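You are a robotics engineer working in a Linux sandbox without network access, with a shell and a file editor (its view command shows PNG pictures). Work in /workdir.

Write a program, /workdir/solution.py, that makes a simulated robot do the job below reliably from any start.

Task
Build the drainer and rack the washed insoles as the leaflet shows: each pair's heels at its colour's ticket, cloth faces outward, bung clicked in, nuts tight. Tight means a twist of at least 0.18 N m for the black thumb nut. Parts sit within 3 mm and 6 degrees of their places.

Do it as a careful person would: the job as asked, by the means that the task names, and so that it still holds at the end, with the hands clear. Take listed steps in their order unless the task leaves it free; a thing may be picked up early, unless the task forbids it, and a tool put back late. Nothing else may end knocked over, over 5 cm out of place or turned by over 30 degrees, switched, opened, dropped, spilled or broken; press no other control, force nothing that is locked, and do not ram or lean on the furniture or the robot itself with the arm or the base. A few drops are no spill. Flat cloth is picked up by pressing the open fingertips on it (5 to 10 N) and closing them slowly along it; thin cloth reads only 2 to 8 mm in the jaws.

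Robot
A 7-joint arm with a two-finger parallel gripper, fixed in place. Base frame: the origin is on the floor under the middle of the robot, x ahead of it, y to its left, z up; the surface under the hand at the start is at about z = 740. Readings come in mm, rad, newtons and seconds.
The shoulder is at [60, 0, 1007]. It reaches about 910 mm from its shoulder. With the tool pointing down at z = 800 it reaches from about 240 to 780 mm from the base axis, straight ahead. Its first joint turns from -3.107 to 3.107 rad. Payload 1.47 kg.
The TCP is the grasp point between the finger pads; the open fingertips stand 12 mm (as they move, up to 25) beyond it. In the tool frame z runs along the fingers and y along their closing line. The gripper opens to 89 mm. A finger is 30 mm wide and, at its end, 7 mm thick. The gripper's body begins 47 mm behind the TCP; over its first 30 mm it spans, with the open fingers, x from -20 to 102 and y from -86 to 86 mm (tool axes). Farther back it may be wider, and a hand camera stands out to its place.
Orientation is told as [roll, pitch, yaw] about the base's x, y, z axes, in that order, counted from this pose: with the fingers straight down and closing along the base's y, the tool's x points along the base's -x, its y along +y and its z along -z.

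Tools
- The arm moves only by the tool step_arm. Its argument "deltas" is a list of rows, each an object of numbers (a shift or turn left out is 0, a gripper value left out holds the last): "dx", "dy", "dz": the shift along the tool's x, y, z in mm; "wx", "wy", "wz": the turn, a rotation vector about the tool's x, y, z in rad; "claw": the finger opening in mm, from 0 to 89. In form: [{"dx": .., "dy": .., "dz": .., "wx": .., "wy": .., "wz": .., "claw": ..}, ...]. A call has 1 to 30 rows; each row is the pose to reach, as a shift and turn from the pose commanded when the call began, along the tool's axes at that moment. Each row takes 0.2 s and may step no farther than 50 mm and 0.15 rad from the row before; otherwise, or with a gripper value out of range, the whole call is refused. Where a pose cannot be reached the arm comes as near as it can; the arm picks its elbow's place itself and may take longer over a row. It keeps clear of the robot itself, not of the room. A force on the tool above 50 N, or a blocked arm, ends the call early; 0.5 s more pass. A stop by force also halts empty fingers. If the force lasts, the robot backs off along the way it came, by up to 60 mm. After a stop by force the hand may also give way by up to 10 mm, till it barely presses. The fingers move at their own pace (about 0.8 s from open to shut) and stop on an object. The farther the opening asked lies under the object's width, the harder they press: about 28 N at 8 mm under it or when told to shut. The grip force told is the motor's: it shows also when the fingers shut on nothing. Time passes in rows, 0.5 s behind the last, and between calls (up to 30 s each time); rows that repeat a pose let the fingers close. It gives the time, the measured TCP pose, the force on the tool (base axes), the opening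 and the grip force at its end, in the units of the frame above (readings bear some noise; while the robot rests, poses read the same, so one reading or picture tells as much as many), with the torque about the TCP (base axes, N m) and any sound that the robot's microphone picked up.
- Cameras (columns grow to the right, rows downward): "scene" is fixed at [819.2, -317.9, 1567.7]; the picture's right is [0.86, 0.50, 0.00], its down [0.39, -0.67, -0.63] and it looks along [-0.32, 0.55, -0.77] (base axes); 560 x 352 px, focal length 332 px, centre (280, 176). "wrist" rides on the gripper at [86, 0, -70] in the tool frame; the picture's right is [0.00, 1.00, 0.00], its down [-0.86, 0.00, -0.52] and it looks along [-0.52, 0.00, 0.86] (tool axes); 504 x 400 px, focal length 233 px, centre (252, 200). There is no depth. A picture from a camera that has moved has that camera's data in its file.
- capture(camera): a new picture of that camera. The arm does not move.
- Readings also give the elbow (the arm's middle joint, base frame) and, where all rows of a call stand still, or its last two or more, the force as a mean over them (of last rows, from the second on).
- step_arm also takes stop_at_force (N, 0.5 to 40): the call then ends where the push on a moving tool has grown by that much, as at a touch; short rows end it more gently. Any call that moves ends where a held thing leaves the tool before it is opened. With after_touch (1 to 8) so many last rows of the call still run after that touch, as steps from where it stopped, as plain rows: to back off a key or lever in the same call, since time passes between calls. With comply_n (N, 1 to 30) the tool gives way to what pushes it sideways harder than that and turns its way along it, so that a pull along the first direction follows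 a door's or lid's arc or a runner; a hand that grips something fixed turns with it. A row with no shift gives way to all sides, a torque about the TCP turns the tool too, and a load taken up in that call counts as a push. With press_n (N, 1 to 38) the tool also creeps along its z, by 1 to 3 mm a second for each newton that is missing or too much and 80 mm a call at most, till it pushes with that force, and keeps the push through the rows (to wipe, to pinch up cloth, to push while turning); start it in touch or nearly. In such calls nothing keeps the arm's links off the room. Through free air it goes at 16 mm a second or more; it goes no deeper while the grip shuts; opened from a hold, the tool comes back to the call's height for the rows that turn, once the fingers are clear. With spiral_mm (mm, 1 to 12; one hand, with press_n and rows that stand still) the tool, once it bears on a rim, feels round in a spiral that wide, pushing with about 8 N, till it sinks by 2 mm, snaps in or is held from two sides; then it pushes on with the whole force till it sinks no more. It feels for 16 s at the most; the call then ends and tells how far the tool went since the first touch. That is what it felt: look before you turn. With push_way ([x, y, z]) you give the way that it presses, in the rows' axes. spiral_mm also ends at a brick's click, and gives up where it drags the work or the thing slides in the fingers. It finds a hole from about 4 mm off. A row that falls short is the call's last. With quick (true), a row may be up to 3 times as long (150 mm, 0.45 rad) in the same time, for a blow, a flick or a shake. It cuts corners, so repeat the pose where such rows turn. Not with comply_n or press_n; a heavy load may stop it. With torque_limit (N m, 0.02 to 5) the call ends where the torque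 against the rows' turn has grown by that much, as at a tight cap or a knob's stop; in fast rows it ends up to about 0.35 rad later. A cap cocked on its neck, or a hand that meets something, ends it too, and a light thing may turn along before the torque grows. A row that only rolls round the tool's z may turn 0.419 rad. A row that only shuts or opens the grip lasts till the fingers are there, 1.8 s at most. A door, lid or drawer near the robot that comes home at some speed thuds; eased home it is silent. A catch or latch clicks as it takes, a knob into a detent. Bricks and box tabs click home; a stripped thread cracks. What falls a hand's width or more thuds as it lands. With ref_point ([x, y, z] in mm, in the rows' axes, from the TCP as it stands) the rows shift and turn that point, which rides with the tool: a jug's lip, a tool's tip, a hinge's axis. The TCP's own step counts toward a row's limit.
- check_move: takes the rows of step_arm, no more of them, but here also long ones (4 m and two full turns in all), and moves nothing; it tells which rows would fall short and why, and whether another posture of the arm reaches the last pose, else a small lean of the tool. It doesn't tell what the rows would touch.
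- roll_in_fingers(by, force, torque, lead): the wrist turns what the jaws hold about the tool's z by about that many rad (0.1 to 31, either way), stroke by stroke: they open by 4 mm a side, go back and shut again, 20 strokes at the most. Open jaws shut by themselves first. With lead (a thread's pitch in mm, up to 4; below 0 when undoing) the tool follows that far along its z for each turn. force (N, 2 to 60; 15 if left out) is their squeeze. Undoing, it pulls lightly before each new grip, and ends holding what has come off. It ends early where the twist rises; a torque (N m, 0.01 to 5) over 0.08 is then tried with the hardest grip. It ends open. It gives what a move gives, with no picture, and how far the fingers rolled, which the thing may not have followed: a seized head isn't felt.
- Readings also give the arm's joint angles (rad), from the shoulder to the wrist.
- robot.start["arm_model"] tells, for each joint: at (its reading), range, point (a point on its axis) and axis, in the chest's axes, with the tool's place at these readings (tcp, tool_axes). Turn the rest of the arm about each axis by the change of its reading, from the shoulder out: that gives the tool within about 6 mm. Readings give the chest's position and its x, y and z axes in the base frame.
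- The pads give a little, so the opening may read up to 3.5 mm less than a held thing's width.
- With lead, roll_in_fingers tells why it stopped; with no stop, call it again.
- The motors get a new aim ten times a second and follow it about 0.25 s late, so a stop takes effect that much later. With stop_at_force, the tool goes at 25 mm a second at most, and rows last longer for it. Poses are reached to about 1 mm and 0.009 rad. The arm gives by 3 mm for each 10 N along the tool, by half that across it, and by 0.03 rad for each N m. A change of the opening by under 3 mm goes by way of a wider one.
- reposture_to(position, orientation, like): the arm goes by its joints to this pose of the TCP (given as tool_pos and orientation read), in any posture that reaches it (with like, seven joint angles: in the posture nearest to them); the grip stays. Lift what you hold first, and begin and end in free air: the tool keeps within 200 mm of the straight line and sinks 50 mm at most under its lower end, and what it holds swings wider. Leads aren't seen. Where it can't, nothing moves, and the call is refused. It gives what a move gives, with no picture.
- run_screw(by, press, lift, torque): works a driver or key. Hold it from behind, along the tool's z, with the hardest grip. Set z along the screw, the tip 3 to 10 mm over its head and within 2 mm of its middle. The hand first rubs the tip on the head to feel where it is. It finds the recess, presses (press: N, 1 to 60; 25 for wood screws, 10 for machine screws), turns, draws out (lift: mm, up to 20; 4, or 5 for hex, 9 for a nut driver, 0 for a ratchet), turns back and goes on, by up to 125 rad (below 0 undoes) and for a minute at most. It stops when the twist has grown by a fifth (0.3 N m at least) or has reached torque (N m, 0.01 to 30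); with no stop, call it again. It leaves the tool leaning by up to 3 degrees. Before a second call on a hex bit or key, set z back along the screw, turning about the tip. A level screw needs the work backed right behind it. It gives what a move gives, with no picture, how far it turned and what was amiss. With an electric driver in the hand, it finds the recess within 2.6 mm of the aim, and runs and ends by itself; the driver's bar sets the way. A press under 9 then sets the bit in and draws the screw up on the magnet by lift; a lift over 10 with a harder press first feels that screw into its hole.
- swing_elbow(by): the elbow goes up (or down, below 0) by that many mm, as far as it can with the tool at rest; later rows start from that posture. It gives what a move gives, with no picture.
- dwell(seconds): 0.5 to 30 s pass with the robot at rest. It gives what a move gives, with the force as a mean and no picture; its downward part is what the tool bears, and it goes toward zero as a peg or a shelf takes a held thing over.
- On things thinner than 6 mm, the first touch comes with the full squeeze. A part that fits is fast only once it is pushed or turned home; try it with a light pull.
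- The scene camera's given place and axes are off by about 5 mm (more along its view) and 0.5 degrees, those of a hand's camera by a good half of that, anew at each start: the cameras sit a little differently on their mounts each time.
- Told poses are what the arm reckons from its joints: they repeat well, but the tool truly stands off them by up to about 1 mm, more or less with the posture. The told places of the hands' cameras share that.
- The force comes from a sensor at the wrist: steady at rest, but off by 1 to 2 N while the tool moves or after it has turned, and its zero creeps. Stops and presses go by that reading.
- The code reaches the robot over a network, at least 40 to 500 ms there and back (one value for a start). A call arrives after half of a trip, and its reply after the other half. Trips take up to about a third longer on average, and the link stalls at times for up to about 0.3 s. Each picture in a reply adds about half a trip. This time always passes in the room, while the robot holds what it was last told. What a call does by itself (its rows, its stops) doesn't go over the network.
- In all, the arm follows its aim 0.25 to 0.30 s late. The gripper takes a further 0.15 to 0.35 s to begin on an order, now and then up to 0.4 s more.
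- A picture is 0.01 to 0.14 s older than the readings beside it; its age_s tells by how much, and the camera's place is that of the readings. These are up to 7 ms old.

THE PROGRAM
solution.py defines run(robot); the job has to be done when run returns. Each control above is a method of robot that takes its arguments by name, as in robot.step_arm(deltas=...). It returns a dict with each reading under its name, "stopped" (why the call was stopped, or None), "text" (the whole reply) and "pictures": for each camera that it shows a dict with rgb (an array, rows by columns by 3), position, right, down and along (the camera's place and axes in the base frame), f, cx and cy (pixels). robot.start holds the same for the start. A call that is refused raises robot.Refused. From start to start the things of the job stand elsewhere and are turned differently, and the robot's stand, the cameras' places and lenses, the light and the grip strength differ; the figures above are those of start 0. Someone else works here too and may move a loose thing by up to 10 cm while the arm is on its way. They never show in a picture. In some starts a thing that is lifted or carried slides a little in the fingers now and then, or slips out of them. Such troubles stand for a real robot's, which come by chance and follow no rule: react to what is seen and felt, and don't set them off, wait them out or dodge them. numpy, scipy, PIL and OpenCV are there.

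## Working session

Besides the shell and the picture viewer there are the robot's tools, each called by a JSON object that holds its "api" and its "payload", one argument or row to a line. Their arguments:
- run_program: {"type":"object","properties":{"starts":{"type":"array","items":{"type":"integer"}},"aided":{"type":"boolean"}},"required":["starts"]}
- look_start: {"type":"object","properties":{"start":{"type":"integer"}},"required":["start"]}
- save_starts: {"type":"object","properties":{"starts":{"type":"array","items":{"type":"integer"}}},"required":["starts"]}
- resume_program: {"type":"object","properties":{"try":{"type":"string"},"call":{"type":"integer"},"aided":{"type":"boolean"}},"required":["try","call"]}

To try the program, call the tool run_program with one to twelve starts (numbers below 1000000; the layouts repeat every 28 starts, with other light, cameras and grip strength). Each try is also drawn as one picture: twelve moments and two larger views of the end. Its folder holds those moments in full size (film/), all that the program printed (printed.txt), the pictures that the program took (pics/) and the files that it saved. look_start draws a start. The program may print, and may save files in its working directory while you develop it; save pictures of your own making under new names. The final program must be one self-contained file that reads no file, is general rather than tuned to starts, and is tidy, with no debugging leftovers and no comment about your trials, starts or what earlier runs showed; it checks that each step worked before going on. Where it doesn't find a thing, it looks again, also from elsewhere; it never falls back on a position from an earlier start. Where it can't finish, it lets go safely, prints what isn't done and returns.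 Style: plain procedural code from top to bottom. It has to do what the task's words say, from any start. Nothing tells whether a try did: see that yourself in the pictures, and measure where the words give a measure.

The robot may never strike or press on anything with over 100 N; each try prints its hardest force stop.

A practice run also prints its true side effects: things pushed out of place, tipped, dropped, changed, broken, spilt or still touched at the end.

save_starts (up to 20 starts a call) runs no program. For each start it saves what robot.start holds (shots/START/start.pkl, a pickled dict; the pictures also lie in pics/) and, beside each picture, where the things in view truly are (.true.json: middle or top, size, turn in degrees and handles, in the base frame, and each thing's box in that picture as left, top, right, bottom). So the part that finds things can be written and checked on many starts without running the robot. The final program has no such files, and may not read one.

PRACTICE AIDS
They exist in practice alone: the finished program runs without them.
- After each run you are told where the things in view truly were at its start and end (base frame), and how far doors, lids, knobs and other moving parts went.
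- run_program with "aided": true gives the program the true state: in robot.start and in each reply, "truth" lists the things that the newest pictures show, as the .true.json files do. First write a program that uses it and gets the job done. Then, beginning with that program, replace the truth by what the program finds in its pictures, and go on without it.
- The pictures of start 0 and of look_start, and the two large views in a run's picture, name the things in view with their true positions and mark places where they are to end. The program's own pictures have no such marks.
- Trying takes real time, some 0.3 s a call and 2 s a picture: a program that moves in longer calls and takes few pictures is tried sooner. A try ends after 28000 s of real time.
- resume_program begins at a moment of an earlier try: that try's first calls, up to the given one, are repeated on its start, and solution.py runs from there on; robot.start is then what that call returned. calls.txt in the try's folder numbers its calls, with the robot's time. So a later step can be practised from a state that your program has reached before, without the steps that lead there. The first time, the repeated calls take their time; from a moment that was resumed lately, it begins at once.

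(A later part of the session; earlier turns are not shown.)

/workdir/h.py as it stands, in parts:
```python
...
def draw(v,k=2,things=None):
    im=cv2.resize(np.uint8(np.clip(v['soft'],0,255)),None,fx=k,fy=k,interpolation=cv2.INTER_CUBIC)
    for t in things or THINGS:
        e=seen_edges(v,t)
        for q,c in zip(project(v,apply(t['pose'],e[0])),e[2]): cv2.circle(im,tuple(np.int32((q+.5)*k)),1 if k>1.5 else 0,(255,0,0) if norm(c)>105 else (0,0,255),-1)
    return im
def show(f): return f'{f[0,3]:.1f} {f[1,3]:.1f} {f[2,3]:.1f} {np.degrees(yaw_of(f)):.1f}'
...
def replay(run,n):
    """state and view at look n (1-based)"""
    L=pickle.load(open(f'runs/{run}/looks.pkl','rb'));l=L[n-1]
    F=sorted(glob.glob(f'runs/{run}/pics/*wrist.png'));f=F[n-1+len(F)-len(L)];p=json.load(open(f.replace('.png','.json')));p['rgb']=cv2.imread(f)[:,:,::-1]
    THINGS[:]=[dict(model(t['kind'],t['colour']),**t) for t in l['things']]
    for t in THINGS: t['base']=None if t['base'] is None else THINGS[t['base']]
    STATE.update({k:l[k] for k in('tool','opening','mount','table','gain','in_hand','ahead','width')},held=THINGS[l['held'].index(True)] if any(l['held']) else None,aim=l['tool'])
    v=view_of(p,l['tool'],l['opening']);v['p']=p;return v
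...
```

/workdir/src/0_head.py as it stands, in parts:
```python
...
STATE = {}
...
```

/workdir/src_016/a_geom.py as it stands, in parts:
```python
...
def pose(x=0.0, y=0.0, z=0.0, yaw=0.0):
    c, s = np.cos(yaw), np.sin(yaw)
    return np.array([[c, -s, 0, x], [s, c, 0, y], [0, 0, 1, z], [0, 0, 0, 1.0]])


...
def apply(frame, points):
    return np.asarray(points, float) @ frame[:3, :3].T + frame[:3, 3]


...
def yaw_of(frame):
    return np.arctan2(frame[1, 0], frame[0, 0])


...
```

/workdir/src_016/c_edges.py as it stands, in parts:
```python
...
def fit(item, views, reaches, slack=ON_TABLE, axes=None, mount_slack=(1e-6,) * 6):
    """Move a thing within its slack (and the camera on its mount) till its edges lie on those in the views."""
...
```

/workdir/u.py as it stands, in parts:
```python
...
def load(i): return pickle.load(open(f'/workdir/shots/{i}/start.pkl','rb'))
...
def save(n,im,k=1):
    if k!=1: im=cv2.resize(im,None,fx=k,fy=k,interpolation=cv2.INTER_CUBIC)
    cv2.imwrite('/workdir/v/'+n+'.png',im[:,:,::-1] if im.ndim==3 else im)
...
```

{"api": "run_program", "payload": {
  "starts": [0,2,9,11,12,14,15,16,17,24],
  "aided": true
}}

```text
start 0: the program ran to its end; ended at 1421 s after 899 calls; force stops 0; side effects: none; picture: runs/017_start0/film.png
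truly, at the start (base frame, mm): drainer pan middle [506.0, 375.0, 824.0], turned 44.0 degrees; slotted comb middle [704.0, 305.0, 764.0], turned -127.0 degrees; slotted comb middle [698.0, 207.0, 764.0], turned 45.0 degrees; washed grey insole middle [217.0, 515.0, 792.0], turned -31.0 degrees; washed grey insole middle [145.0, 558.0, 792.0], turned -31.0 degrees; grey ticket middle [525.0, -5.0, 764.0], turned -46.0 degrees; washed blue insole middle [265.0, 486.0, 791.0], turned -31.0 degrees; washed blue insole middle [97.0, 587.0, 791.0], turned -31.0 degrees; blue ticket middle [463.0, 58.0, 764.0], turned -46.0 degrees; washed orange insole middle [169.0, 544.0, 789.0], turned -31.0 degrees; washed orange insole middle [241.0, 500.0, 789.0], turned -31.0 degrees; orange ticket middle [556.0, -36.0, 764.0], turned -46.0 degrees; washed purple insole middle [121.0, 573.0, 788.0], turned -31.0 degrees; washed purple insole middle [193.0, 529.0, 788.0], turned -31.0 degrees; purple ticket middle [494.0, 27.0, 764.0], turned -46.0 degrees; carrying handle middle [692.0, 131.0, 746.0], turned 46.0 degrees
truly, at the end (base frame, mm): drainer pan middle [506.0, 375.0, 824.0], turned 44.0 degrees; slotted comb middle [464.0, 417.0, 772.0], turned -136.0 degrees; slotted comb middle [548.0, 331.0, 772.0], turned 44.0 degrees; washed grey insole middle [425.0, 317.0, 806.0], turned 44.0 degrees; washed grey insole middle [446.0, 337.0, 806.0], turned 44.0 degrees; grey ticket middle [537.0, 221.0, 770.0], turned 44.0 degrees; washed blue insole middle [466.0, 356.0, 805.0], turned 44.0 degrees; washed blue insole middle [485.0, 376.0, 805.0], turned 44.0 degrees; blue ticket middle [577.0, 260.0, 770.0], turned 44.0 degrees; washed orange insole middle [506.0, 394.0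, 803.0], turned 44.0 degrees; washed orange insole middle [526.0, 415.0, 803.0], turned 44.0 degrees; orange ticket middle [618.0, 299.0, 770.0], turned 44.0 degrees; washed purple insole middle [546.0, 434.0, 802.0], turned 44.0 degrees; washed purple insole middle [566.0, 454.0, 802.0], turned 44.0 degrees; purple ticket middle [658.0, 338.0, 770.0], turned 44.0 degrees; carrying handle middle [507.0, 374.0, 889.0], turned 44.0 degrees
The grey insole does not sit right yet.
The drainer is built and the insoles are racked.

start 2: the program ran to its end; ended at 1647 s after 896 calls; force stops 0; side effects: none; picture: runs/017_start2/film.png
truly, at the start (base frame, mm): drainer pan middle [264.0, 413.0, 824.0], turned -45.0 degrees; slotted comb middle [434.0, 303.0, 764.0], turned 51.0 degrees; slotted comb middle [496.0, 242.0, 764.0], turned 58.0 degrees; washed grey insole middle [76.0, 661.0, 792.0], turned -29.0 degrees; washed grey insole middle [3.0, 702.0, 792.0], turned -29.0 degrees; grey ticket middle [409.0, 92.0, 764.0], turned -47.0 degrees; washed blue insole middle [125.0, 633.0, 791.0], turned -29.0 degrees; washed blue insole middle [-46.0, 729.0, 791.0], turned -29.0 degrees; blue ticket middle [349.0, 156.0, 764.0], turned -47.0 degrees; washed orange insole middle [27.0, 688.0, 789.0], turned -29.0 degrees; washed orange insole middle [101.0, 647.0, 789.0], turned -29.0 degrees; orange ticket middle [439.0, 60.0, 764.0], turned -47.0 degrees; washed purple insole middle [-21.0, 715.0, 788.0], turned -29.0 degrees; washed purple insole middle [52.0, 674.0, 788.0], turned -29.0 degrees; purple ticket middle [379.0, 124.0, 764.0], turned -47.0 degrees; carrying handle middle [609.0, 436.0, 746.0], turned -41.0 degrees
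truly, at the end (base frame, mm): drainer pan middle [264.0, 413.0, 824.0], turned -45.0 degrees; slotted comb middle [221.0, 370.0, 772.0], turned 135.0 degrees; slotted comb middle [306.0, 455.0, 772.0], turned 135.0 degrees; washed grey insole middle [205.0, 492.0, 806.0], turned -45.0 degrees; washed grey insole middle [225.0, 473.0, 806.0], turned -45.0 degrees; grey ticket middle [111.0, 379.0, 770.0], turned 135.0 degrees; washed blue insole middle [245.0, 453.0, 805.0], turned -45.0 degrees; washed blue insole middle [264.0, 434.0, 805.0], turned -45.0 degrees; blue ticket middle [151.0, 339.0, 770.0], turned 135.0 degrees; washed orange insole middle [284.0, 414.0, 803.0], turned -45.0 degrees; washed orange insole middle [304.0, 394.0, 803.0], turned -45.0 degrees; orange ticket middle [190.0, 300.0, 770.0], turned 135.0 degrees; washed purple insole middle [323.0, 374.0, 802.0], turned -45.0 degrees; washed purple insole middle [343.0, 354.0, 802.0], turned -45.0 degrees; purple ticket middle [229.0, 260.0, 770.0], turned 135.0 degrees; carrying handle middle [263.0, 412.0, 889.0], turned 135.0 degrees
The blue insole does not sit right yet.
The drainer is built and the insoles are racked.

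start 9: the program ran to its end; ended at 814 s after 640 calls; force stops 0; side effects: none; picture: runs/017_start9/film.png
truly, at the start (base frame, mm): drainer pan middle [399.0, 325.0, 824.0], turned -42.0 degrees; slotted comb middle [581.0, 217.0, 764.0], turned 47.0 degrees; slotted comb middle [596.0, 173.0, 764.0], turned 45.0 degrees; washed grey insole middle [208.0, 587.0, 792.0], turned -16.0 degrees; washed grey insole middle [127.0, 611.0, 792.0], turned -16.0 degrees; grey ticket middle [527.0, 7.0, 764.0], turned -43.0 degrees; washed blue insole middle [262.0, 571.0, 791.0], turned -16.0 degrees; washed blue insole middle [74.0, 627.0, 791.0], turned -16.0 degrees; blue ticket middle [463.0, 67.0, 764.0], turned -43.0 degrees; washed orange insole middle [154.0, 603.0, 789.0], turned -16.0 degrees; washed orange insole middle [235.0, 579.0, 789.0], turned -16.0 degrees; orange ticket middle [559.0, -23.0, 764.0], turned -43.0 degrees; washed purple insole middle [101.0, 619.0, 788.0], turned -16.0 degrees; washed purple insole middle [181.0, 595.0, 788.0], turned -16.0 degrees; purple ticket middle [495.0, 37.0, 764.0], turned -43.0 degrees; carrying handle middle [676.0, 196.0, 746.0], turned 46.0 degrees
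truly, at the end (base frame, mm): drainer pan middle [399.0, 325.0, 824.0], turned -42.0 degrees; slotted comb middle [605.0, 194.0, 747.0], turned 45.0 degrees; slotted comb middle [438.0, 369.0, 772.0], turned -41.0 degrees; washed grey insole middle [208.0, 587.0, 792.0], turned -16.0 degrees; washed grey insole middle [127.0, 611.0, 792.0], turned -16.0 degrees; grey ticket middle [527.0, 7.0, 764.0], turned -43.0 degrees; washed blue insole middle [262.0, 571.0, 791.0], turned -16.0 degrees; washed blue insole middle [74.0, 627.0, 791.0], turned -16.0 degrees; blue ticket middle [463.0, 67.0, 764.0], turned -43.0 degrees; washed orange insole middle [154.0, 603.0, 789.0], turned -16.0 degrees; washed orange insole middle [235.0, 579.0, 789.0], turned -16.0 degrees; orange ticket middle [559.0, -23.0, 764.0], turned -43.0 degrees; washed purple insole middle [101.0, 619.0, 788.0], turned -16.0 degrees; washed purple insole middle [181.0, 595.0, 788.0], turned -16.0 degrees; purple ticket middle [495.0, 37.0, 764.0], turned -43.0 degrees; carrying handle middle [676.0, 196.0, 746.0], turned 46.0 degrees
Trouble with the white comb: it slipped out of the fingers.
Trouble with the white comb: no comb was found.
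Trouble with the white comb: no comb was found.
Trouble with the white comb: no comb was found.
Trouble with the white comb: no comb was found.
Trouble with the white comb: no comb was found.
Trouble with the white comb: no comb was found.
Trouble with the white comb: no comb was found.
Not done: white comb, grey ticket, blue ticket, orange ticket, purple ticket, grey insole, grey insole, blue insole, blue insole, orange insole, orange insole, purple insole, purple insole, black post, black post, teal handle, black nut, black nut.

start 11: the program ran to its end; ended at 1838 s after 1246 calls; force stops 0; side effects: none; picture: runs/017_start11/film.png
truly, at the start (base frame, mm): drainer pan middle [536.0, -81.0, 824.0], turned 176.0 degrees; slotted comb middle [299.0, -457.0, 764.0], turned -87.0 degrees; slotted comb middle [584.0, -292.0, 764.0], turned -12.0 degrees; washed grey insole middle [495.0, 215.0, 792.0], turned -75.0 degrees; washed grey insole middle [473.0, 296.0, 792.0], turned -75.0 degrees; grey ticket middle [343.0, -347.0, 764.0], turned -90.0 degrees; washed blue insole middle [509.0, 161.0, 791.0], turned -75.0 degrees; washed blue insole middle [459.0, 350.0, 791.0], turned -75.0 degrees; blue ticket middle [343.0, -259.0, 764.0], turned -90.0 degrees; washed orange insole middle [481.0, 269.0, 789.0], turned -75.0 degrees; washed orange insole middle [502.0, 188.0, 789.0], turned -75.0 degrees; orange ticket middle [343.0, -391.0, 764.0], turned -90.0 degrees; washed purple insole middle [466.0, 323.0, 788.0], turned -75.0 degrees; washed purple insole middle [488.0, 242.0, 788.0], turned -75.0 degrees; purple ticket middle [343.0, -303.0, 764.0], turned -90.0 degrees; carrying handle middle [532.0, -363.0, 746.0],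 turned 0.0 degrees
truly, at the end (base frame, mm): drainer pan middle [536.0, -81.0, 824.0], turned 176.0 degrees; slotted comb middle [540.0, -20.0, 772.0], turned -4.0 degrees; slotted comb middle [533.0, -140.0, 772.0], turned -4.0 degrees; washed grey insole middle [634.0, -100.0, 806.0], turned 177.0 degrees; washed grey insole middle [607.0, -99.0, 806.0], turned 177.0 degrees; grey ticket middle [628.0, 45.0, 770.0], turned -4.0 degrees; washed blue insole middle [578.0, -97.0, 805.0], turned 177.0 degrees; washed blue insole middle [549.0, -95.0, 805.0], turned 177.0 degrees; blue ticket middle [572.0, 49.0, 770.0], turned -4.0 degrees; washed orange insole middle [522.0, -92.0, 803.0], turned 177.0 degrees; washed orange insole middle [494.0, -92.0, 803.0], turned 177.0 degrees; orange ticket middle [517.0, 53.0, 770.0], turned -4.0 degrees; washed purple insole middle [466.0, -90.0, 802.0], turned 176.0 degrees; washed purple insole middle [438.0, -89.0, 802.0], turned 176.0 degrees; purple ticket middle [462.0, 57.0, 770.0], turned -4.0 degrees; carrying handle middle [537.0, -80.0, 889.0], turned -4.0 degrees
Trouble with the orange insole: it did not go home.
Trouble with the orange insole: it did not go home.
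The orange insole does not sit right yet.
The orange insole does not sit right yet.
The purple insole does not sit right yet.
The drainer is built and the insoles are racked.

start 12: the program ran to its end; ended at 2223 s after 1227 calls; force stops 0; side effects: none; picture: runs/017_start12/film.png
truly, at the start (base frame, mm): drainer pan middle [457.0, 41.0, 824.0], turned -88.0 degrees; slotted comb middle [492.0, -163.0, 764.0], turned -3.0 degrees; slotted comb middle [513.0, -200.0, 764.0], turned 0.0 degrees; washed grey insole middle [508.0, 344.0, 792.0], turned -90.0 degrees; washed grey insole middle [508.0, 428.0, 792.0], turned -90.0 degrees; grey ticket middle [313.0, -288.0, 764.0], turned -96.0 degrees; washed blue insole middle [508.0, 288.0, 791.0], turned -90.0 degrees; washed blue insole middle [508.0, 484.0, 791.0], turned -90.0 degrees; blue ticket middle [321.0, -200.0, 764.0], turned -96.0 degrees; washed orange insole middle [508.0, 400.0, 789.0], turned -90.0 degrees; washed orange insole middle [508.0, 316.0, 789.0], turned -90.0 degrees; orange ticket middle [308.0, -332.0, 764.0], turned -96.0 degrees; washed purple insole middle [508.0, 456.0, 788.0], turned -90.0 degrees; washed purple insole middle [508.0, 372.0, 788.0], turned -90.0 degrees; purple ticket middle [317.0, -244.0, 764.0], turned -96.0 degrees; carrying handle middle [534.0, -245.0, 746.0], turned 1.0 degrees
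truly, at the end (base frame, mm): drainer pan middle [457.0, 41.0, 824.0], turned -88.0 degrees; slotted comb middle [396.0, 39.0, 772.0], turned 92.0 degrees; slotted comb middle [517.0, 44.0, 772.0], turned 92.0 degrees; washed grey insole middle [466.0, 140.0, 806.0], turned -88.0 degrees; washed grey insole middle [467.0, 112.0, 806.0], turned -88.0 degrees; grey ticket middle [322.0, 120.0, 770.0], turned 93.0 degrees; washed blue insole middle [469.0, 84.0, 805.0], turned -88.0 degrees; washed blue insole middle [472.0, 56.0, 805.0], turned -88.0 degrees; blue ticket middle [324.0, 63.0, 770.0], turned 92.0 degrees; washed orange insole middle [473.0, 28.0, 803.0], turned -88.0 degrees; washed orange insole middle [473.0, 0.0, 803.0], turned -88.0 degrees; orange ticket middle [326.0, 8.0, 770.0], turned -88.0 degrees; washed purple insole middle [474.0, -28.0, 802.0], turned -88.0 degrees; washed purple insole middle [475.0, -56.0, 802.0], turned -88.0 degrees; purple ticket middle [328.0, -47.0, 770.0], turned -88.0 degrees; carrying handle middle [456.0, 42.0, 889.0], turned 92.0 degrees
Trouble with the blue insole: it did not go home.
Trouble with the blue insole: it did not go home.
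The blue insole does not sit right yet.
The purple insole does not sit right yet.
The drainer is built and the insoles are racked.

start 14: the program ran to its end; ended at 1591 s after 994 calls; force stops 0; side effects: none; picture: runs/017_start14/film.png
truly, at the start (base frame, mm): drainer pan middle [486.0, 100.0, 824.0], turned -170.0 degrees; slotted comb middle [539.0, -104.0, 764.0], turned 0.0 degrees; slotted comb middle [512.0, -153.0, 764.0], turned -4.0 degrees; washed grey insole middle [477.0, 405.0, 792.0], turned -99.0 degrees; washed grey insole middle [491.0, 488.0, 792.0], turned -99.0 degrees; grey ticket middle [329.0, -228.0, 764.0], turned -84.0 degrees; washed blue insole middle [468.0, 350.0, 791.0], turned -99.0 degrees; washed blue insole middle [500.0, 543.0, 791.0], turned -99.0 degrees; blue ticket middle [320.0, -141.0, 764.0], turned -84.0 degrees; washed orange insole middle [486.0, 460.0, 789.0], turned -99.0 degrees; washed orange insole middle [472.0, 378.0, 789.0], turned -99.0 degrees; orange ticket middle [334.0, -272.0, 764.0], turned -84.0 degrees; washed purple insole middle [495.0, 516.0, 788.0], turned -99.0 degrees; washed purple insole middle [481.0, 433.0, 788.0], turned -99.0 degrees; purple ticket middle [325.0, -184.0, 764.0], turned -84.0 degrees; carrying handle middle [636.0, -198.0, 746.0], turned 0.0 degrees
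truly, at the end (base frame, mm): drainer pan middle [487.0, 100.0, 824.0], turned -170.0 degrees; slotted comb middle [476.0, 161.0, 772.0], turned 10.0 degrees; slotted comb middle [497.0, 42.0, 772.0], turned 10.0 degrees; washed grey insole middle [586.0, 102.0, 806.0], turned -170.0 degrees; washed grey insole middle [558.0, 98.0, 806.0], turned -170.0 degrees; grey ticket middle [546.0, 245.0, 770.0], turned 10.0 degrees; washed blue insole middle [530.0, 92.0, 805.0], turned -170.0 degrees; washed blue insole middle [503.0, 87.0, 805.0], turned -170.0 degrees; blue ticket middle [491.0, 236.0, 770.0], turned -170.0 degrees; washed orange insole middle [475.0, 84.0, 803.0], turned -170.0 degrees; washed orange insole middle [448.0, 78.0, 803.0], turned -170.0 degrees; orange ticket middle [435.0, 225.0, 770.0], turned 10.0 degrees; washed purple insole middle [420.0, 74.0, 802.0], turned -170.0 degrees; washed purple insole middle [393.0, 69.0, 802.0], turned -170.0 degrees; purple ticket middle [381.0, 216.0, 770.0], turned 10.0 degrees; carrying handle middle [636.0, -198.0, 746.0], turned 0.0 degrees
Trouble with the black post: it did not go home.
Trouble with the black post: it did not go home.
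Trouble with the black post: there is no way to grip it.
Trouble with the black post: there is no way to grip it.
Trouble with the black post: there is no way to grip it.
Trouble with the black post: there is no way to grip it.
Trouble with the black post: there is no way to grip it.
Trouble with the black post: there is no way to grip it.
Not done: black post, teal handle, black nut, black nut.

start 15: the program ran to its end; ended at 1675 s after 941 calls; force stops 0; side effects: none; picture: runs/017_start15/film.png
truly, at the start (base frame, mm): drainer pan middle [410.0, 424.0, 824.0], turned -48.0 degrees; slotted comb middle [553.0, 264.0, 764.0], turned -151.0 degrees; slotted comb middle [569.0, 568.0, 764.0], turned 121.0 degrees; washed grey insole middle [175.0, 603.0, 792.0], turned -54.0 degrees; washed grey insole middle [126.0, 671.0, 792.0], turned -54.0 degrees; grey ticket middle [503.0, 80.0, 764.0], turned -40.0 degrees; washed blue insole middle [208.0, 557.0, 791.0], turned -54.0 degrees; washed blue insole middle [93.0, 716.0, 791.0], turned -54.0 degrees; blue ticket middle [435.0, 136.0, 764.0], turned -40.0 degrees; washed orange insole middle [142.0, 648.0, 789.0], turned -54.0 degrees; washed orange insole middle [191.0, 580.0, 789.0], turned -54.0 degrees; orange ticket middle [537.0, 52.0, 764.0], turned -40.0 degrees; washed purple insole middle [109.0, 694.0, 788.0], turned -54.0 degrees; washed purple insole middle [159.0, 625.0, 788.0], turned -54.0 degrees; purple ticket middle [469.0, 108.0, 764.0], turned -40.0 degrees; carrying handle middle [694.0, 278.0, 746.0], turned 39.0 degrees
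truly, at the end (base frame, mm): drainer pan middle [410.0, 424.0, 824.0], turned -48.0 degrees; slotted comb middle [455.0, 464.0, 772.0], turned -48.0 degrees; slotted comb middle [365.0, 383.0, 772.0], turned -48.0 degrees; washed grey insole middle [356.0, 507.0, 806.0], turned -48.0 degrees; washed grey insole middle [375.0, 486.0, 806.0], turned -48.0 degrees; grey ticket middle [256.0, 398.0, 770.0], turned 132.0 degrees; washed blue insole middle [394.0, 466.0, 805.0], turned -48.0 degrees; washed blue insole middle [412.0, 444.0, 805.0], turned -48.0 degrees; blue ticket middle [293.0, 356.0, 770.0], turned 132.0 degrees; washed orange insole middle [430.0, 423.0, 803.0], turned -48.0 degrees; washed orange insole middle [448.0, 402.0, 803.0], turned -48.0 degrees; orange ticket middle [331.0, 315.0, 770.0], turned 132.0 degrees; washed purple insole middle [467.0, 382.0, 802.0], turned -48.0 degrees; washed purple insole middle [486.0, 360.0, 802.0], turned -48.0 degrees; purple ticket middle [367.0, 274.0, 770.0], turned -48.0 degrees; carrying handle middle [410.0, 423.0, 889.0], turned 131.0 degrees
The orange insole does not sit right yet.
The drainer is built and the insoles are racked.

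start 16: the program ran to its end; ended at 1598 s after 856 calls; force stops 0; side effects: none; picture: runs/017_start16/film.png
truly, at the start (base frame, mm): drainer pan middle [458.0, 44.0, 824.0], turned -92.0 degrees; slotted comb middle [556.0, -154.0, 764.0], turned -3.0 degrees; slotted comb middle [524.0, -200.0, 764.0], turned 0.0 degrees; washed grey insole middle [494.0, 366.0, 792.0], turned -90.0 degrees; washed grey insole middle [495.0, 450.0, 792.0], turned -90.0 degrees; grey ticket middle [342.0, -269.0, 764.0], turned -85.0 degrees; washed blue insole middle [494.0, 310.0, 791.0], turned -90.0 degrees; washed blue insole middle [495.0, 506.0, 791.0], turned -90.0 degrees; blue ticket middle [334.0, -181.0, 764.0], turned -85.0 degrees; washed orange insole middle [494.0, 422.0, 789.0], turned -90.0 degrees; washed orange insole middle [494.0, 338.0, 789.0], turned -90.0 degrees; orange ticket middle [345.0, -313.0, 764.0], turned -85.0 degrees; washed purple insole middle [495.0, 478.0, 788.0], turned -90.0 degrees; washed purple insole middle [494.0, 394.0, 788.0], turned -90.0 degrees; purple ticket middle [338.0, -225.0, 764.0], turned -85.0 degrees; carrying handle middle [552.0, -252.0, 746.0], turned -1.0 degrees
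truly, at the end (base frame, mm): drainer pan middle [458.0, 44.0, 824.0], turned -92.0 degrees; slotted comb middle [397.0, 46.0, 772.0], turned 88.0 degrees; slotted comb middle [517.0, 41.0, 772.0], turned 88.0 degrees; washed grey insole middle [477.0, 141.0, 806.0], turned -92.0 degrees; washed grey insole middle [476.0, 113.0, 806.0], turned -92.0 degrees; grey ticket middle [330.0, 133.0, 770.0], turned 87.0 degrees; washed blue insole middle [474.0, 85.0, 805.0], turned -92.0 degrees; washed blue insole middle [475.0, 57.0, 805.0], turned -93.0 degrees; blue ticket middle [327.0, 77.0, 770.0], turned 87.0 degrees; washed orange insole middle [472.0, 29.0, 803.0], turned -92.0 degrees; washed orange insole middle [472.0, 1.0, 803.0], turned -92.0 degrees; orange ticket middle [325.0, 22.0, 770.0], turned 88.0 degrees; washed purple insole middle [469.0, -26.0, 802.0], turned -92.0 degrees; washed purple insole middle [468.0, -54.0, 802.0], turned -92.0 degrees; purple ticket middle [322.0, -35.0, 770.0], turned -92.0 degrees; carrying handle middle [457.0, 43.0, 889.0], turned 87.0 degrees
The drainer is built and the insoles are racked.

start 17: the program ran to its end; ended at 1523 s after 895 calls; force stops 0; side effects: none; picture: runs/017_start17/film.png
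truly, at the start (base frame, mm): drainer pan middle [512.0, 65.0, 824.0], turned -90.0 degrees; slotted comb middle [558.0, -133.0, 764.0], turned -4.0 degrees; slotted comb middle [608.0, -205.0, 764.0], turned 172.0 degrees; washed grey insole middle [488.0, 341.0, 792.0], turned -89.0 degrees; washed grey insole middle [486.0, 425.0, 792.0], turned -89.0 degrees; grey ticket middle [315.0, -191.0, 764.0], turned -97.0 degrees; washed blue insole middle [489.0, 285.0, 791.0], turned -89.0 degrees; washed blue insole middle [485.0, 481.0, 791.0], turned -89.0 degrees; blue ticket middle [326.0, -104.0, 764.0], turned -97.0 degrees; washed orange insole middle [487.0, 397.0, 789.0], turned -89.0 degrees; washed orange insole middle [488.0, 313.0, 789.0], turned -89.0 degrees; orange ticket middle [309.0, -235.0, 764.0], turned -97.0 degrees; washed purple insole middle [486.0, 453.0, 788.0], turned -89.0 degrees; washed purple insole middle [487.0, 369.0, 788.0], turned -89.0 degrees; purple ticket middle [321.0, -147.0, 764.0], turned -97.0 degrees; carrying handle middle [556.0, -264.0, 746.0], turned -1.0 degrees
truly, at the end (base frame, mm): drainer pan middle [512.0, 65.0, 824.0], turned -90.0 degrees; slotted comb middle [572.0, 65.0, 772.0], turned -90.0 degrees; slotted comb middle [451.0, 65.0, 772.0], turned -90.0 degrees; washed grey insole middle [527.0, 163.0, 806.0], turned -90.0 degrees; washed grey insole middle [527.0, 135.0, 806.0], turned -90.0 degrees; grey ticket middle [380.0, 150.0, 770.0], turned 90.0 degrees; washed blue insole middle [527.0, 107.0, 805.0], turned -90.0 degrees; washed blue insole middle [527.0, 79.0, 805.0], turned -90.0 degrees; blue ticket middle [380.0, 93.0, 770.0], turned 90.0 degrees; washed orange insole middle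 [526.0, 51.0, 803.0], turned -90.0 degrees; washed orange insole middle [526.0, 23.0, 803.0], turned -90.0 degrees; orange ticket middle [379.0, 37.0, 770.0], turned 90.0 degrees; washed purple insole middle [525.0, -5.0, 802.0], turned -90.0 degrees; washed purple insole middle [525.0, -34.0, 802.0], turned -90.0 degrees; purple ticket middle [379.0, -18.0, 770.0], turned -90.0 degrees; carrying handle middle [511.0, 65.0, 889.0], turned 90.0 degrees
The drainer is built and the insoles are racked.

start 24: the program ran to its end; ended at 1355 s after 990 calls; force stops 0; side effects: none; picture: runs/017_start24/film.png
truly, at the start (base frame, mm): drainer pan middle [521.0, 400.0, 824.0], turned 44.0 degrees; slotted comb middle [639.0, 250.0, 764.0], turned 48.0 degrees; slotted comb middle [678.0, 192.0, 764.0], turned 54.0 degrees; washed grey insole middle [243.0, 534.0, 792.0], turned -57.0 degrees; washed grey insole middle [198.0, 605.0, 792.0], turned -57.0 degrees; grey ticket middle [569.0, 25.0, 764.0], turned -47.0 degrees; washed blue insole middle [273.0, 487.0, 791.0], turned -57.0 degrees; washed blue insole middle [168.0, 653.0, 791.0], turned -57.0 degrees; blue ticket middle [508.0, 90.0, 764.0], turned -47.0 degrees; washed orange insole middle [213.0, 582.0, 789.0], turned -57.0 degrees; washed orange insole middle [258.0, 511.0, 789.0], turned -57.0 degrees; orange ticket middle [599.0, -7.0, 764.0], turned -47.0 degrees; washed purple insole middle [183.0, 629.0, 788.0], turned -57.0 degrees; washed purple insole middle [228.0, 558.0, 788.0], turned -57.0 degrees; purple ticket middle [539.0, 57.0, 764.0], turned -47.0 degrees; carrying handle middle [734.0, 159.0, 746.0], turned 48.0 degrees
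truly, at the end (base frame, mm): drainer pan middle [521.0, 400.0, 824.0], turned 44.0 degrees; slotted comb middle [615.0, 229.0, 747.0], turned 33.0 degrees; slotted comb middle [480.0, 441.0, 783.0], turned 45.0 degrees; washed grey insole middle [605.0, 459.0, 802.0], turned -135.0 degrees; washed grey insole middle [197.0, 606.0, 792.0], turned -57.0 degrees; grey ticket middle [489.0, 552.0, 768.0], turned 44.0 degrees; washed blue insole middle [273.0, 488.0, 791.0], turned -57.0 degrees; washed blue insole middle [167.0, 653.0, 791.0], turned -57.0 degrees; blue ticket middle [449.0, 512.0, 768.0], turned -136.0 degrees; washed orange insole middle [212.0, 582.0, 789.0], turned -57.0 degrees; washed orange insole middle [258.0, 511.0, 789.0], turned -57.0 degrees; orange ticket middle [410.0, 473.0, 768.0], turned -135.0 degrees; washed purple insole middle [182.0, 629.0, 788.0], turned -57.0 degrees; washed purple insole middle [227.0, 559.0, 788.0], turned -57.0 degrees; purple ticket middle [370.0, 433.0, 768.0], turned -135.0 degrees; carrying handle middle [734.0, 159.0, 746.0], turned 48.0 degrees
Trouble with the white comb: the pan is not where it was.
Trouble with the white comb: the pan is not where it was.
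Trouble with the white comb: the comb was not found again.
Trouble with the white comb: the pan is not where it was.
Trouble with the white comb: the pan is not where it was.
The grey insole does not sit right yet.
Trouble with the grey insole: no insole was found.
Trouble with the grey insole: no insole was found.
Trouble with the grey insole: no insole was found.
Trouble with the grey insole: no insole was found.
Trouble with the grey insole: no insole was found.
Trouble with the grey insole: no insole was found.
Trouble with the grey insole: no insole was found.
Not done: grey insole, grey insole, blue insole, blue insole, orange insole, orange insole, purple insole, purple insole, black post, black post, teal handle, black nut, black nut.
```

```bash
cd /workdir; ./L 017_start24 . 700 | head -4; echo; ./L 017_start14 'STEP black post' 1500; echo; ./L 017_start12 'STEP (grey|blue|purple) insole' 700; echo;  ./L 017_start9 'STEP white' 300
```

```text
; found pan 0.47 522.1 399.2 740.0 -135.36 1.00; calibrated 0.60 520.7 399.6 739.8 -135.43 [89.69 -1.62 -75.84]; found leaflet 0.18 795.0 454.3 739.8 64.87 1.00; found tub 0.50 217.8 570.3 739.8 32.33 1.00; found stand 0.59 796.5 133.1 739.8 45.34 1.00; found strip 0.36 553.7 42.2 739.8 133.40 1.00; found handle 0.47 733.6 159.2 739.8 47.86 1.00; found bung 0.57 798.1 18.6 739.8 172.40 1.00; found block 0.47 712.3 -0.4 739.8 134.44 1.00; found comb 0.74 677.3 192.7 739.8 53.75 1.00; found comb 0.63 636.8 250.5 739.8 47.75 1.00; found nut 0.68 663.0 -50.5 739.8 133.07 1.00; found nut 0.65 894.3 109.2 739.8 133.07 1.00; insole blue 0.78 1.21 271.9 487.4 747.8 32.68; insole orange 0.87 -0.79 25
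  69  20  104 STEP red bung 798.1 18.6 739.8 172.40; close 1.00 ((1.00 0.78 0.82) (-1.00 0.78 0.45) (0.64 0.64 0.53)); plan 0.33 ([1.09 0.29 37.84] 0.14 0); seen 0.73 [-0.29 0.12 -0.] 1; slide -0.74; pan 0.38; felt 7.80 0.00 0.00; home 7.80; > stopped in row 5: SANK | went: [0.9, 0.9, -6.9] / heard: snap; placed 0.68 [-0.05 0.74]
 114  28  169 STEP white comb 677.3 192.7 739.8 53.75; plan -0.07 ([0. 0. 47.5] 0.00 0); seen 0.80 [0.56 -0.41 -0.] 6; slide -0.05; pan 0.48; felt 9.90 0.00 0.00; felt -0.60 1.10 0.00; home -0.60; placed 0.72 [0.9 0.04]
 150  33  220 STEP white comb 636.8 250.5 739.8 47.75; plan -0.08 ([0. 0. 47.5] 0.00 0); seen 0.79 [1.72 -0.41 -0.] 6; slide -0.01; pan 0.24; weak pan 0.35; MOVED leaflet 0.26 (0.34 0.55) 795.0 454.3 739.8 64.87 783.6 463.8 739.8 58.17; TROUBLE the pan is not where it was; slide 0.14; pan 0.18; weak pan 0.34; TROUBLE the pan is not where it was; weak comb 0.15; weak comb 0.13; found comb 0.11 630.5 240.8 739.8 38.87 1.00; found comb 0.18 569.1 350.7 747.8 43.90 1.00; weak comb 0.30; TROUBLE the comb was not found again; weak comb 0.27; weak comb 0.28; found comb 0.10 612.7 217.6 739.8 43.39 1.00; found comb 0.19 547.9 332.3 747.8 43.72 1.00; plan -0.09 ([0. 0. 47.5] 0.00 0); seen 0.72 [0.09 

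 548  94  798 STEP black post 651.5 -266.0 750.2 -0.25; weak leaflet 0.28; plan 0.24 ([0. 0. 129.5] 0.00 0); seen 0.84 [1.95 -0.3 -0.] 1; slide -0.34; pan 0.72; felt -0.00 0.00 0.00; home -0.00; placed 0.84 [-0.18 0.58]
 578  99  848 STEP black post 711.5 -266.3 750.2 -0.25; weak leaflet 0.11; plan 0.47 ([-1.09 0.29 131.34] 0.14 0); seen 0.81 [2.06 -0.74 -0.] 1; slide -0.67; pan 0.79; felt 163.90 0.00 0.00; felt 164.00 1.10 0.00; felt 164.10 -1.10 0.00; felt 164.20 -0.55 -0.95; felt 164.20 0.55 0.95; felt 164.30 -0.55 0.95; felt 164.20 0.55 -0.95; felt 164.20 2.10 0.00; felt 164.10 -2.10 0.00; felt 164.20 1.82 1.05; felt 164.30 -1.82 1.05; felt 164.30 -1.82 -1.05; felt 164.30 1.82 -1.05; felt 164.20 -1.05 -1.82; felt 164.20 1.05 1.82; felt 164.40 -1.05 1.82; felt 164.40 1.05 -1.82; felt 164.20 0.00 2.10; felt 164.00 -0.00 -2.10; felt 164.30 3.20 0.00; felt 71.20 -3.20 0.00; felt 79.50 2.96 1.22; felt 62.10 -2.96 -1.22; felt 63.00 -2.96 1.22; felt 74.60 2.96 -1.22; home 166.20; TROUBLE it did not go home; slide 6.48; SLID; pan 0.79; felt 60.92 0.00 0.00; felt 61.42 1.10 0.00; felt 55.82 -1.10 0.00; felt 59.42 -0.55 -0.95; felt 59.62 0.55 0.95; felt 57.22 -0.55 0.95; felt 60.82 0.55 -0.95; felt 66.02 2.10 0.00; felt 52.42 -2.10 0.00; felt 64.12 1.82 1.05; felt 54.82 -1.82 1.05; felt 53.72 -1.82 -1.05; felt 63.02 1.82 -1.05; felt 55.42 -1.05 -1.82; felt 59.72 1.05 1.82; felt 56.22 -1.05 1.82; felt 59.12 1.05 -1.82; felt 59.82 0.00 2.10; felt 58.62 -0.00 -2.10; felt 62.32 3.20 0.00; felt 51.62 -3.20 0.00; felt 60.02 2.96 1.22; felt 52.62 -2.96 -1.22; felt 52.72 -2.96 1.22; felt 62.32 2.96 -1.22; home 166.72; TROUBLE it did not go home; MOVED post 0.16 (0.57 0.89) 384.7 233.6 740.2 35.72 298.6 30

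 297  54  500 STEP grey insole 508.6 344.0 747.9 -0.06; plan 0.28 ([60. 0. 89.06] 0.00 0); seen 0.74 [0. 0.73 -0.] 1; pan 0.71; felt -0.09 0.00 0.00; home -0.09; placed 0.64 [-0.84 0.07]
 328  59  551 STEP grey insole 508.8 428.7 747.9 -0.11; plan 0.33 ([60. 0. 89.06] 0.00 0); seen 0.72 [0 -0.13 0.] 1; pan 0.72; felt -0.19 0.00 0.00; home -0.19; placed 0.62 [-0.53 -0.39]
 361  64  607 STEP blue insole 508.3 288.2 747.9 -0.06; plan 0.31 ([60. 0. 86.17] 0.00 0); seen 0.76 [0. 0.18 -0.] 1; pan 0.73; felt -0.09 0.00 0.00; home -0.09; placed 0.67 [0.27 -0.13]
 391  69  658 STEP blue insole 508.5 484.3 747.9 -0.10; plan 0.30 ([26.44 0. 80.63] 0.14 0); seen 0.79 [0. 0.16 0.] 1; pan 0.74; felt 18.61 0.00 0.00; felt 18.95 1.10 0.00; felt 18.46 -1.10 0.00; felt 18.76 -0.55 -0.95; felt 18.56 0.55 0.95; felt 18.76 -0.55 0.95; felt 18.36 0.55 -0.95; felt 18.66 2.10 0.00; felt 18.61 -2.10 0.00; felt 18.36 1.82 1.05; felt 18.86 -1.82 1.05; felt 18.92 -1.82 -1.05; felt 18.11 1.82 -1.05; felt 18.92 -1.05 -1.82; felt 18.49 1.05 1.82; felt 18.59 -1.05 1.82; felt 19.05 1.05 -1.82; felt 18.79 0.00 2.10; felt 18.66 -0.00 -2.10; felt 18.69 3.20 0.00; felt 18.64 -3.20 0.00; felt 18.56 2.96 1.22; felt 18.97 -2.96 -1.22; felt 18.77 -2.96 1.22; felt 18.87 2.96 -1.22; 
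 786  92 1315 STEP purple insole 509.2 456.2 747.9 -0.10; plan 0.24 ([30. 0. 74.37] 0.00 0); seen 0.64 [0 0.06 0.] 1; pan 0.72; felt -0.08 0.00 0.00; home -0.08; placed 0.65 [0.3 0.4]
 820  97 1372 STEP purple insole 509.3 372.1 747.9 0.03; weak pan 0.43; plan 0.24 ([60. 0. 80.37] 0.00 0); seen 0.68 [0 -0.66 0.] 1; pan 0.71; felt 10.23 0.00 0.00; home 10.23; placed 0.72 [2.34 0.65]; plan 0.28 ([60. 0. 80.37] 0.00 0); seen 0.42 [0 0.79 -0.] 1; pan 0.66; felt 0.09 0.00 0.00; home 0.09; placed 0.71 [-0.54 1.12]

 108  28  154 STEP white comb 596.6 172.7 740.1 45.37; plan 0.03 ([0. 0. 47.5] 0.00 0); seen 0.79 [0.61 0.15 -0.] 7; slide -0.00; pan 0.83; felt 20.40 0.00 0.00; felt -0.00 1.10 0.00; home -0.00; placed 0.62 [-0.1 0.22]
 140  33  199 STEP white comb 581.8 216.4 740.1 47.15; plan 0.11 ([0. 0. 47.5] 0.00 0); seen 0.76 [0.2 0.25 -0.] 7; > stopped in row 6: the held thing left the tool; the commanded pose is now the measured one |; TROUBLE it slipped out of the fingers; weak comb 0.26; weak comb 0.11; found comb 0.08 6
```

```bash
cd /workdir && cat > t11.py <<'E'
exec(open('h.py').read())
ims=[]
for n in (102,103,104):
    v=replay('017_start14',n);p=STATE['held'];print(show(STATE['tool']),STATE['tool'][:3,2]*100,p['pose'][:3,2]*100,STATE['opening'])
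    ims.append(draw(v,3,[p])[300:1000,550:950])
    P=p['pose'];A=pose(*STATE['tool'][:3, 3], yaw_of(STATE['tool']))
    s=fit(p,[v],(6,4,2,2),(3,0.5,5,0.005,0.03,0.003),A);print(s,(apply(inv(A)@p['pose'],[(0,0,0),(0,0,135)])-apply(inv(A)@P,[(0,0,0),(0,0,135)])).ravel())
save('a',np.hstack(ims))
E
python t11.py; awk '$2>=102 && $2<=103' runs/017_start14/log.txt | cut -c1-100 | head -12; awk '$2>=104 && $2<=110' runs/017_start14/log.txt | grep -v -e felt -e settle -e TOUCH| cut -c1-160 | head
```

```text
712.9 -267.0 882.1 -15.3 [ 13.31  -3.84 -99.04] [  0.05   0.19 100.  ] 17.2
0.18386275458304316 [-1.57 -0.01 -0.96  0.87  0.08 -0.99]
350.7 76.9 1071.2 9.8 [ 13.8    2.7  -99.01] [ -0.15  -0.33 100.  ] 17.2
0.13147870028025652 [-1.14 -0.52 -1.19 -0.08 -0.35 -1.19]
350.0 77.0 1070.9 10.0 [ 13.1    2.62 -99.1 ] [  0.54  -0.21 100.  ] 17.2
0.23761914587001984 [ 2.34 -0.38  1.7   0.98 -0.2   1.7 ]
 597 103  877  slide -0.67
 597 103  877  pan 0.79 486.7 101.6 740.2 -169.87
 599 103  880   settle [-0.11 -0.03 0.1 -0.11 -0.03 0.1 ]
 600 103  881     > stopped in row 3: TOUCH | 
 600 103  881  felt 163.90 0.00 0.00
 602 103  883   settle [ 0.97 -0.94 -0.8 0.97 -0.94 -0.8 ]
 603 103  884   settle [ 0.55 -0.17 0.2 0.55 -0.17 0.2 ]
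 604 103  885   settle [-1.13 0.39 0.4 -1.13 0.39 0.4 ]
 605 103  886   settle [ 0.33 -0.28 -0.8 0.33 -0.28 -0.8 ]
 606 103  887     > stopped in row 3: TOUCH | 
 606 103  887  felt 164.00 1.10 0.00
 608 103  889   settle [-0.62 -0.76 -0.6 -0.62 -0.76 -0.6 ]
 731 104 1049  slide 6.48
 731 104 1049  SLID
 731 104 1049  pan 0.79 486.5 101.6 740.2 -169.85
 877 104 1402  home 166.72
 878 104 1403  TROUBLE it did not go home
 889 105 1418  MOVED post 0.16 (0.57 0.89) 384.7 233.6 740.2 35.72 298.6 304.9 749.2 95.10
 903 108 1434  close -0.00 ((-0.00 0.60 0.78) (1.00 0.08 0.05) (1.00 0.04 0.08))
 903 108 1434  plan inf None
 903 108 1434  plan inf None
 903 108 1434  plan inf None
```

View /workdir/v/a.png

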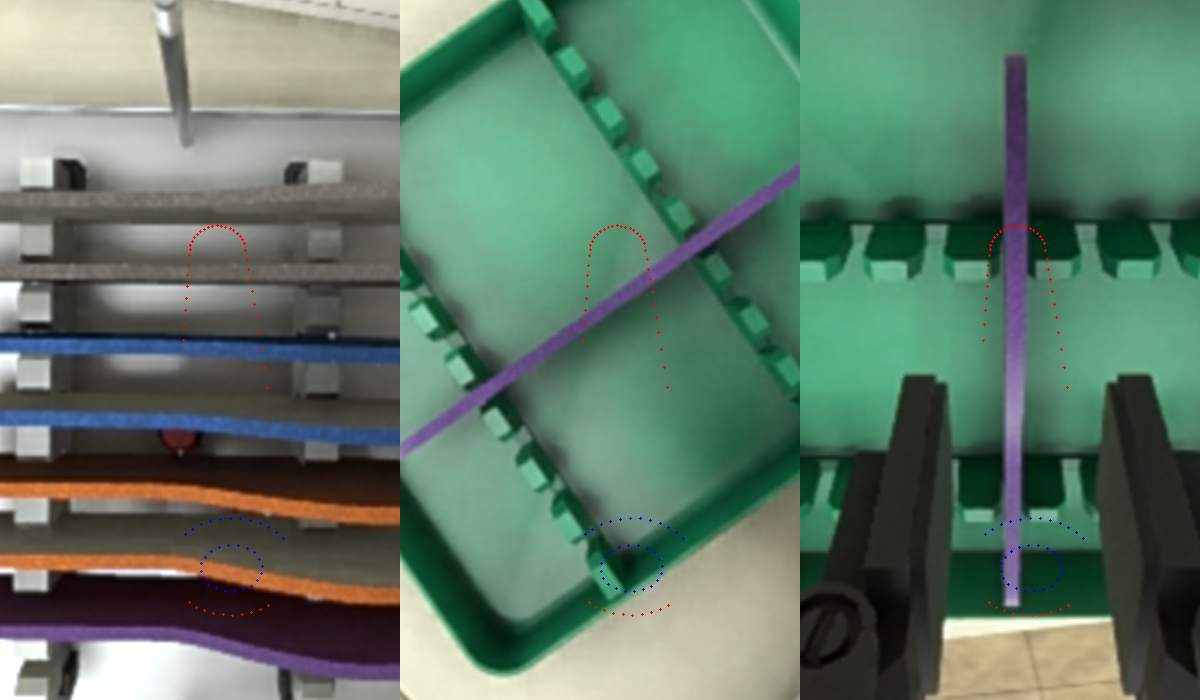

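```bash
cd /workdir && ls runs/017_start14/pics/*.png | wc -l; ls runs/017_start14/pics | sed -n '1,8p' | tr '\n' ' '; ls runs/017_start14/pics | tail -3 | tr '\n' ' '; python -c "
import pickle,glob
for r in sorted(glob.glob('runs/017*')): print(r,len(pickle.load(open(r+'/looks.pkl','rb'))),len(glob.glob(r+'/pics/*wrist.png')))"; cat runs/017_start14/pics/005_wrist.json; df -h . | tail -1; grep -c capture runs/017_start14/calls.txt
```

```text
130
000_scene.json 000_scene.png 000_wrist.json 000_wrist.png 003_wrist.json 003_wrist.png 007_wrist.json 007_wrist.png 992_wrist.png 997_wrist.json 997_wrist.png runs/017_start0 124 125
runs/017_start11 136 137
runs/017_start12 132 133
runs/017_start14 128 129
runs/017_start15 127 128
runs/017_start16 120 121
runs/017_start17 127 128
runs/017_start2 124 125
runs/017_start24 267 268
runs/017_start9 197 198
/dev/vda        252G  3.4G   78G   5% /
128cat: runs/017_start14/pics/005_wrist.json: No such file or directory
```

```bash
cd /workdir && sed -i "s|F=sorted(glob.glob(f'runs/{run}/pics/\*wrist.png'));|F=sorted(glob.glob(f'runs/{run}/pics/*wrist.png'),key=lambda f:int(f.split('/')[-1].split('_')[0]));|" h.py && python t11.py
```

```text
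712.9 -267.0 882.1 -15.3 [ 13.31  -3.84 -99.04] [  0.05   0.19 100.  ] 17.2
0.8101846000348794 [-1.73  0.25 -3.13 -2.48  0.09 -3.13]
350.7 76.9 1071.2 9.8 [ 13.8    2.7  -99.01] [ -0.15  -0.33 100.  ] 17.2
0.6830143111309224 [-5.69  0.   -5.56 -5.92  0.13 -5.56]
350.0 77.0 1070.9 10.0 [ 13.1    2.62 -99.1 ] [  0.54  -0.21 100.  ] 17.2
0.08547631306163055 [-0.87 -0.25 -1.46  0.3  -0.12 -1.47]
```

View /workdir/v/a.png

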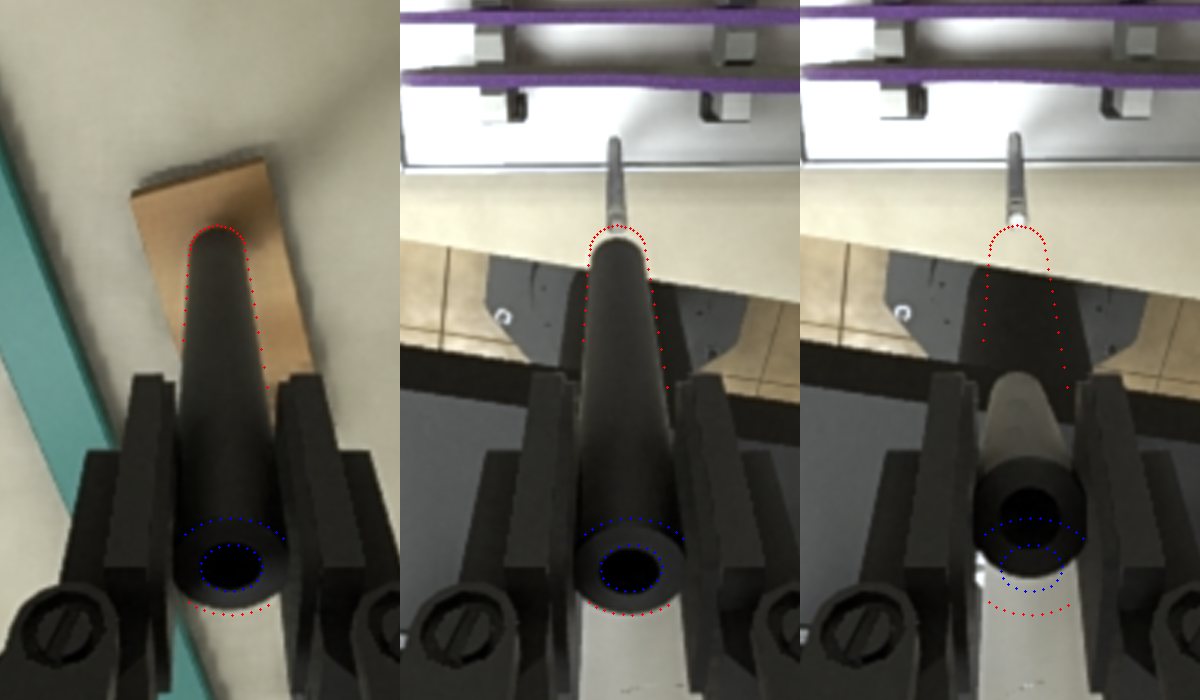

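```bash
cd /workdir && awk '$2>=69 && $2<=82' runs/017_start12/log.txt | grep -v -e 'felt 1[89]' -e settle -e TOUCH| cut -c1-120 | head -20; grep -B12 -m1 TROUBLE <(grep -v -e settle -e TOUCH runs/017_start11/log.txt | awk '!(/felt/ && c++%8)') | cut -c1-100 | tail -9; cat > t11.py <<'E'
exec(open('h.py').read())
ims=[]
for r,n in (('017_start12',67),('017_start12',72),('017_start12',73),('017_start12',100)):
    v=replay(r,n);p=STATE['held'];print(STATE['opening'])
    ims.append(draw(v,2.5,[p])[:,450:800])
save('a',np.hstack(ims))
E
python t11.py
```

```text
 391  69  658  placed 0.67 [ 0.27 -0.13]
 391  69  658 STEP blue insole 508.5 484.3 747.9 -0.10
 394  70  662  plan 0.30 ([26.44 0. 80.63] 0.14 0)
 399  71  670  seen 0.79 [0. 0.16 0. ] 1
 402  71  677  gripped 5.70
 408  72  687  pan 0.74 456.8 40.9 739.9 -87.80
 522  72  876  home 39.51
 523  72  877  TROUBLE it did not go home
 528  73  884  pan 0.76 456.8 40.5 739.9 -87.90
 658  73 1091  home 39.47
 659  73 1092  TROUBLE it did not go home
 670  74 1115  plan 0.30 ([26.44 0. 80.63] 0.14 0)
 675  75 1123  seen 0.80 [ 0. 0.34 -0. ] 1
 678  75 1130  gripped 5.70
 684  76 1140  pan 0.75 456.8 40.8 739.9 -87.87
 687  76 1147  felt 6.87 0.00 0.00
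 687  76 1147  home 6.87
 697  78 1161  placed 0.70 [3.77 1. ]
 697  78 1161  plan 0.32 ([45. 0. 83.67] 0.00 0)
 702  79 1171  seen 0.45 [ 0. 0.69 -0. ] 1
 436  80  607  plan 0.11 ([45. 0. 81.35] 0.00 0)
 441  81  613  seen 0.80 [-0. -0.37 0. ] 1
 444  81  619  gripped 5.50
 450  82  627  pan 0.82 537.0 -80.7 740.3 176.32
 478  82  656  felt 31.42 0.55 0.95
 523  82  701  felt 31.03 1.82 -1.05
 565  82  746  felt 22.06 -3.20 0.00
 586  82  775  home 40.31
 587  82  776  TROUBLE it did not go home
5.7
5.7
5.7
5.7
```

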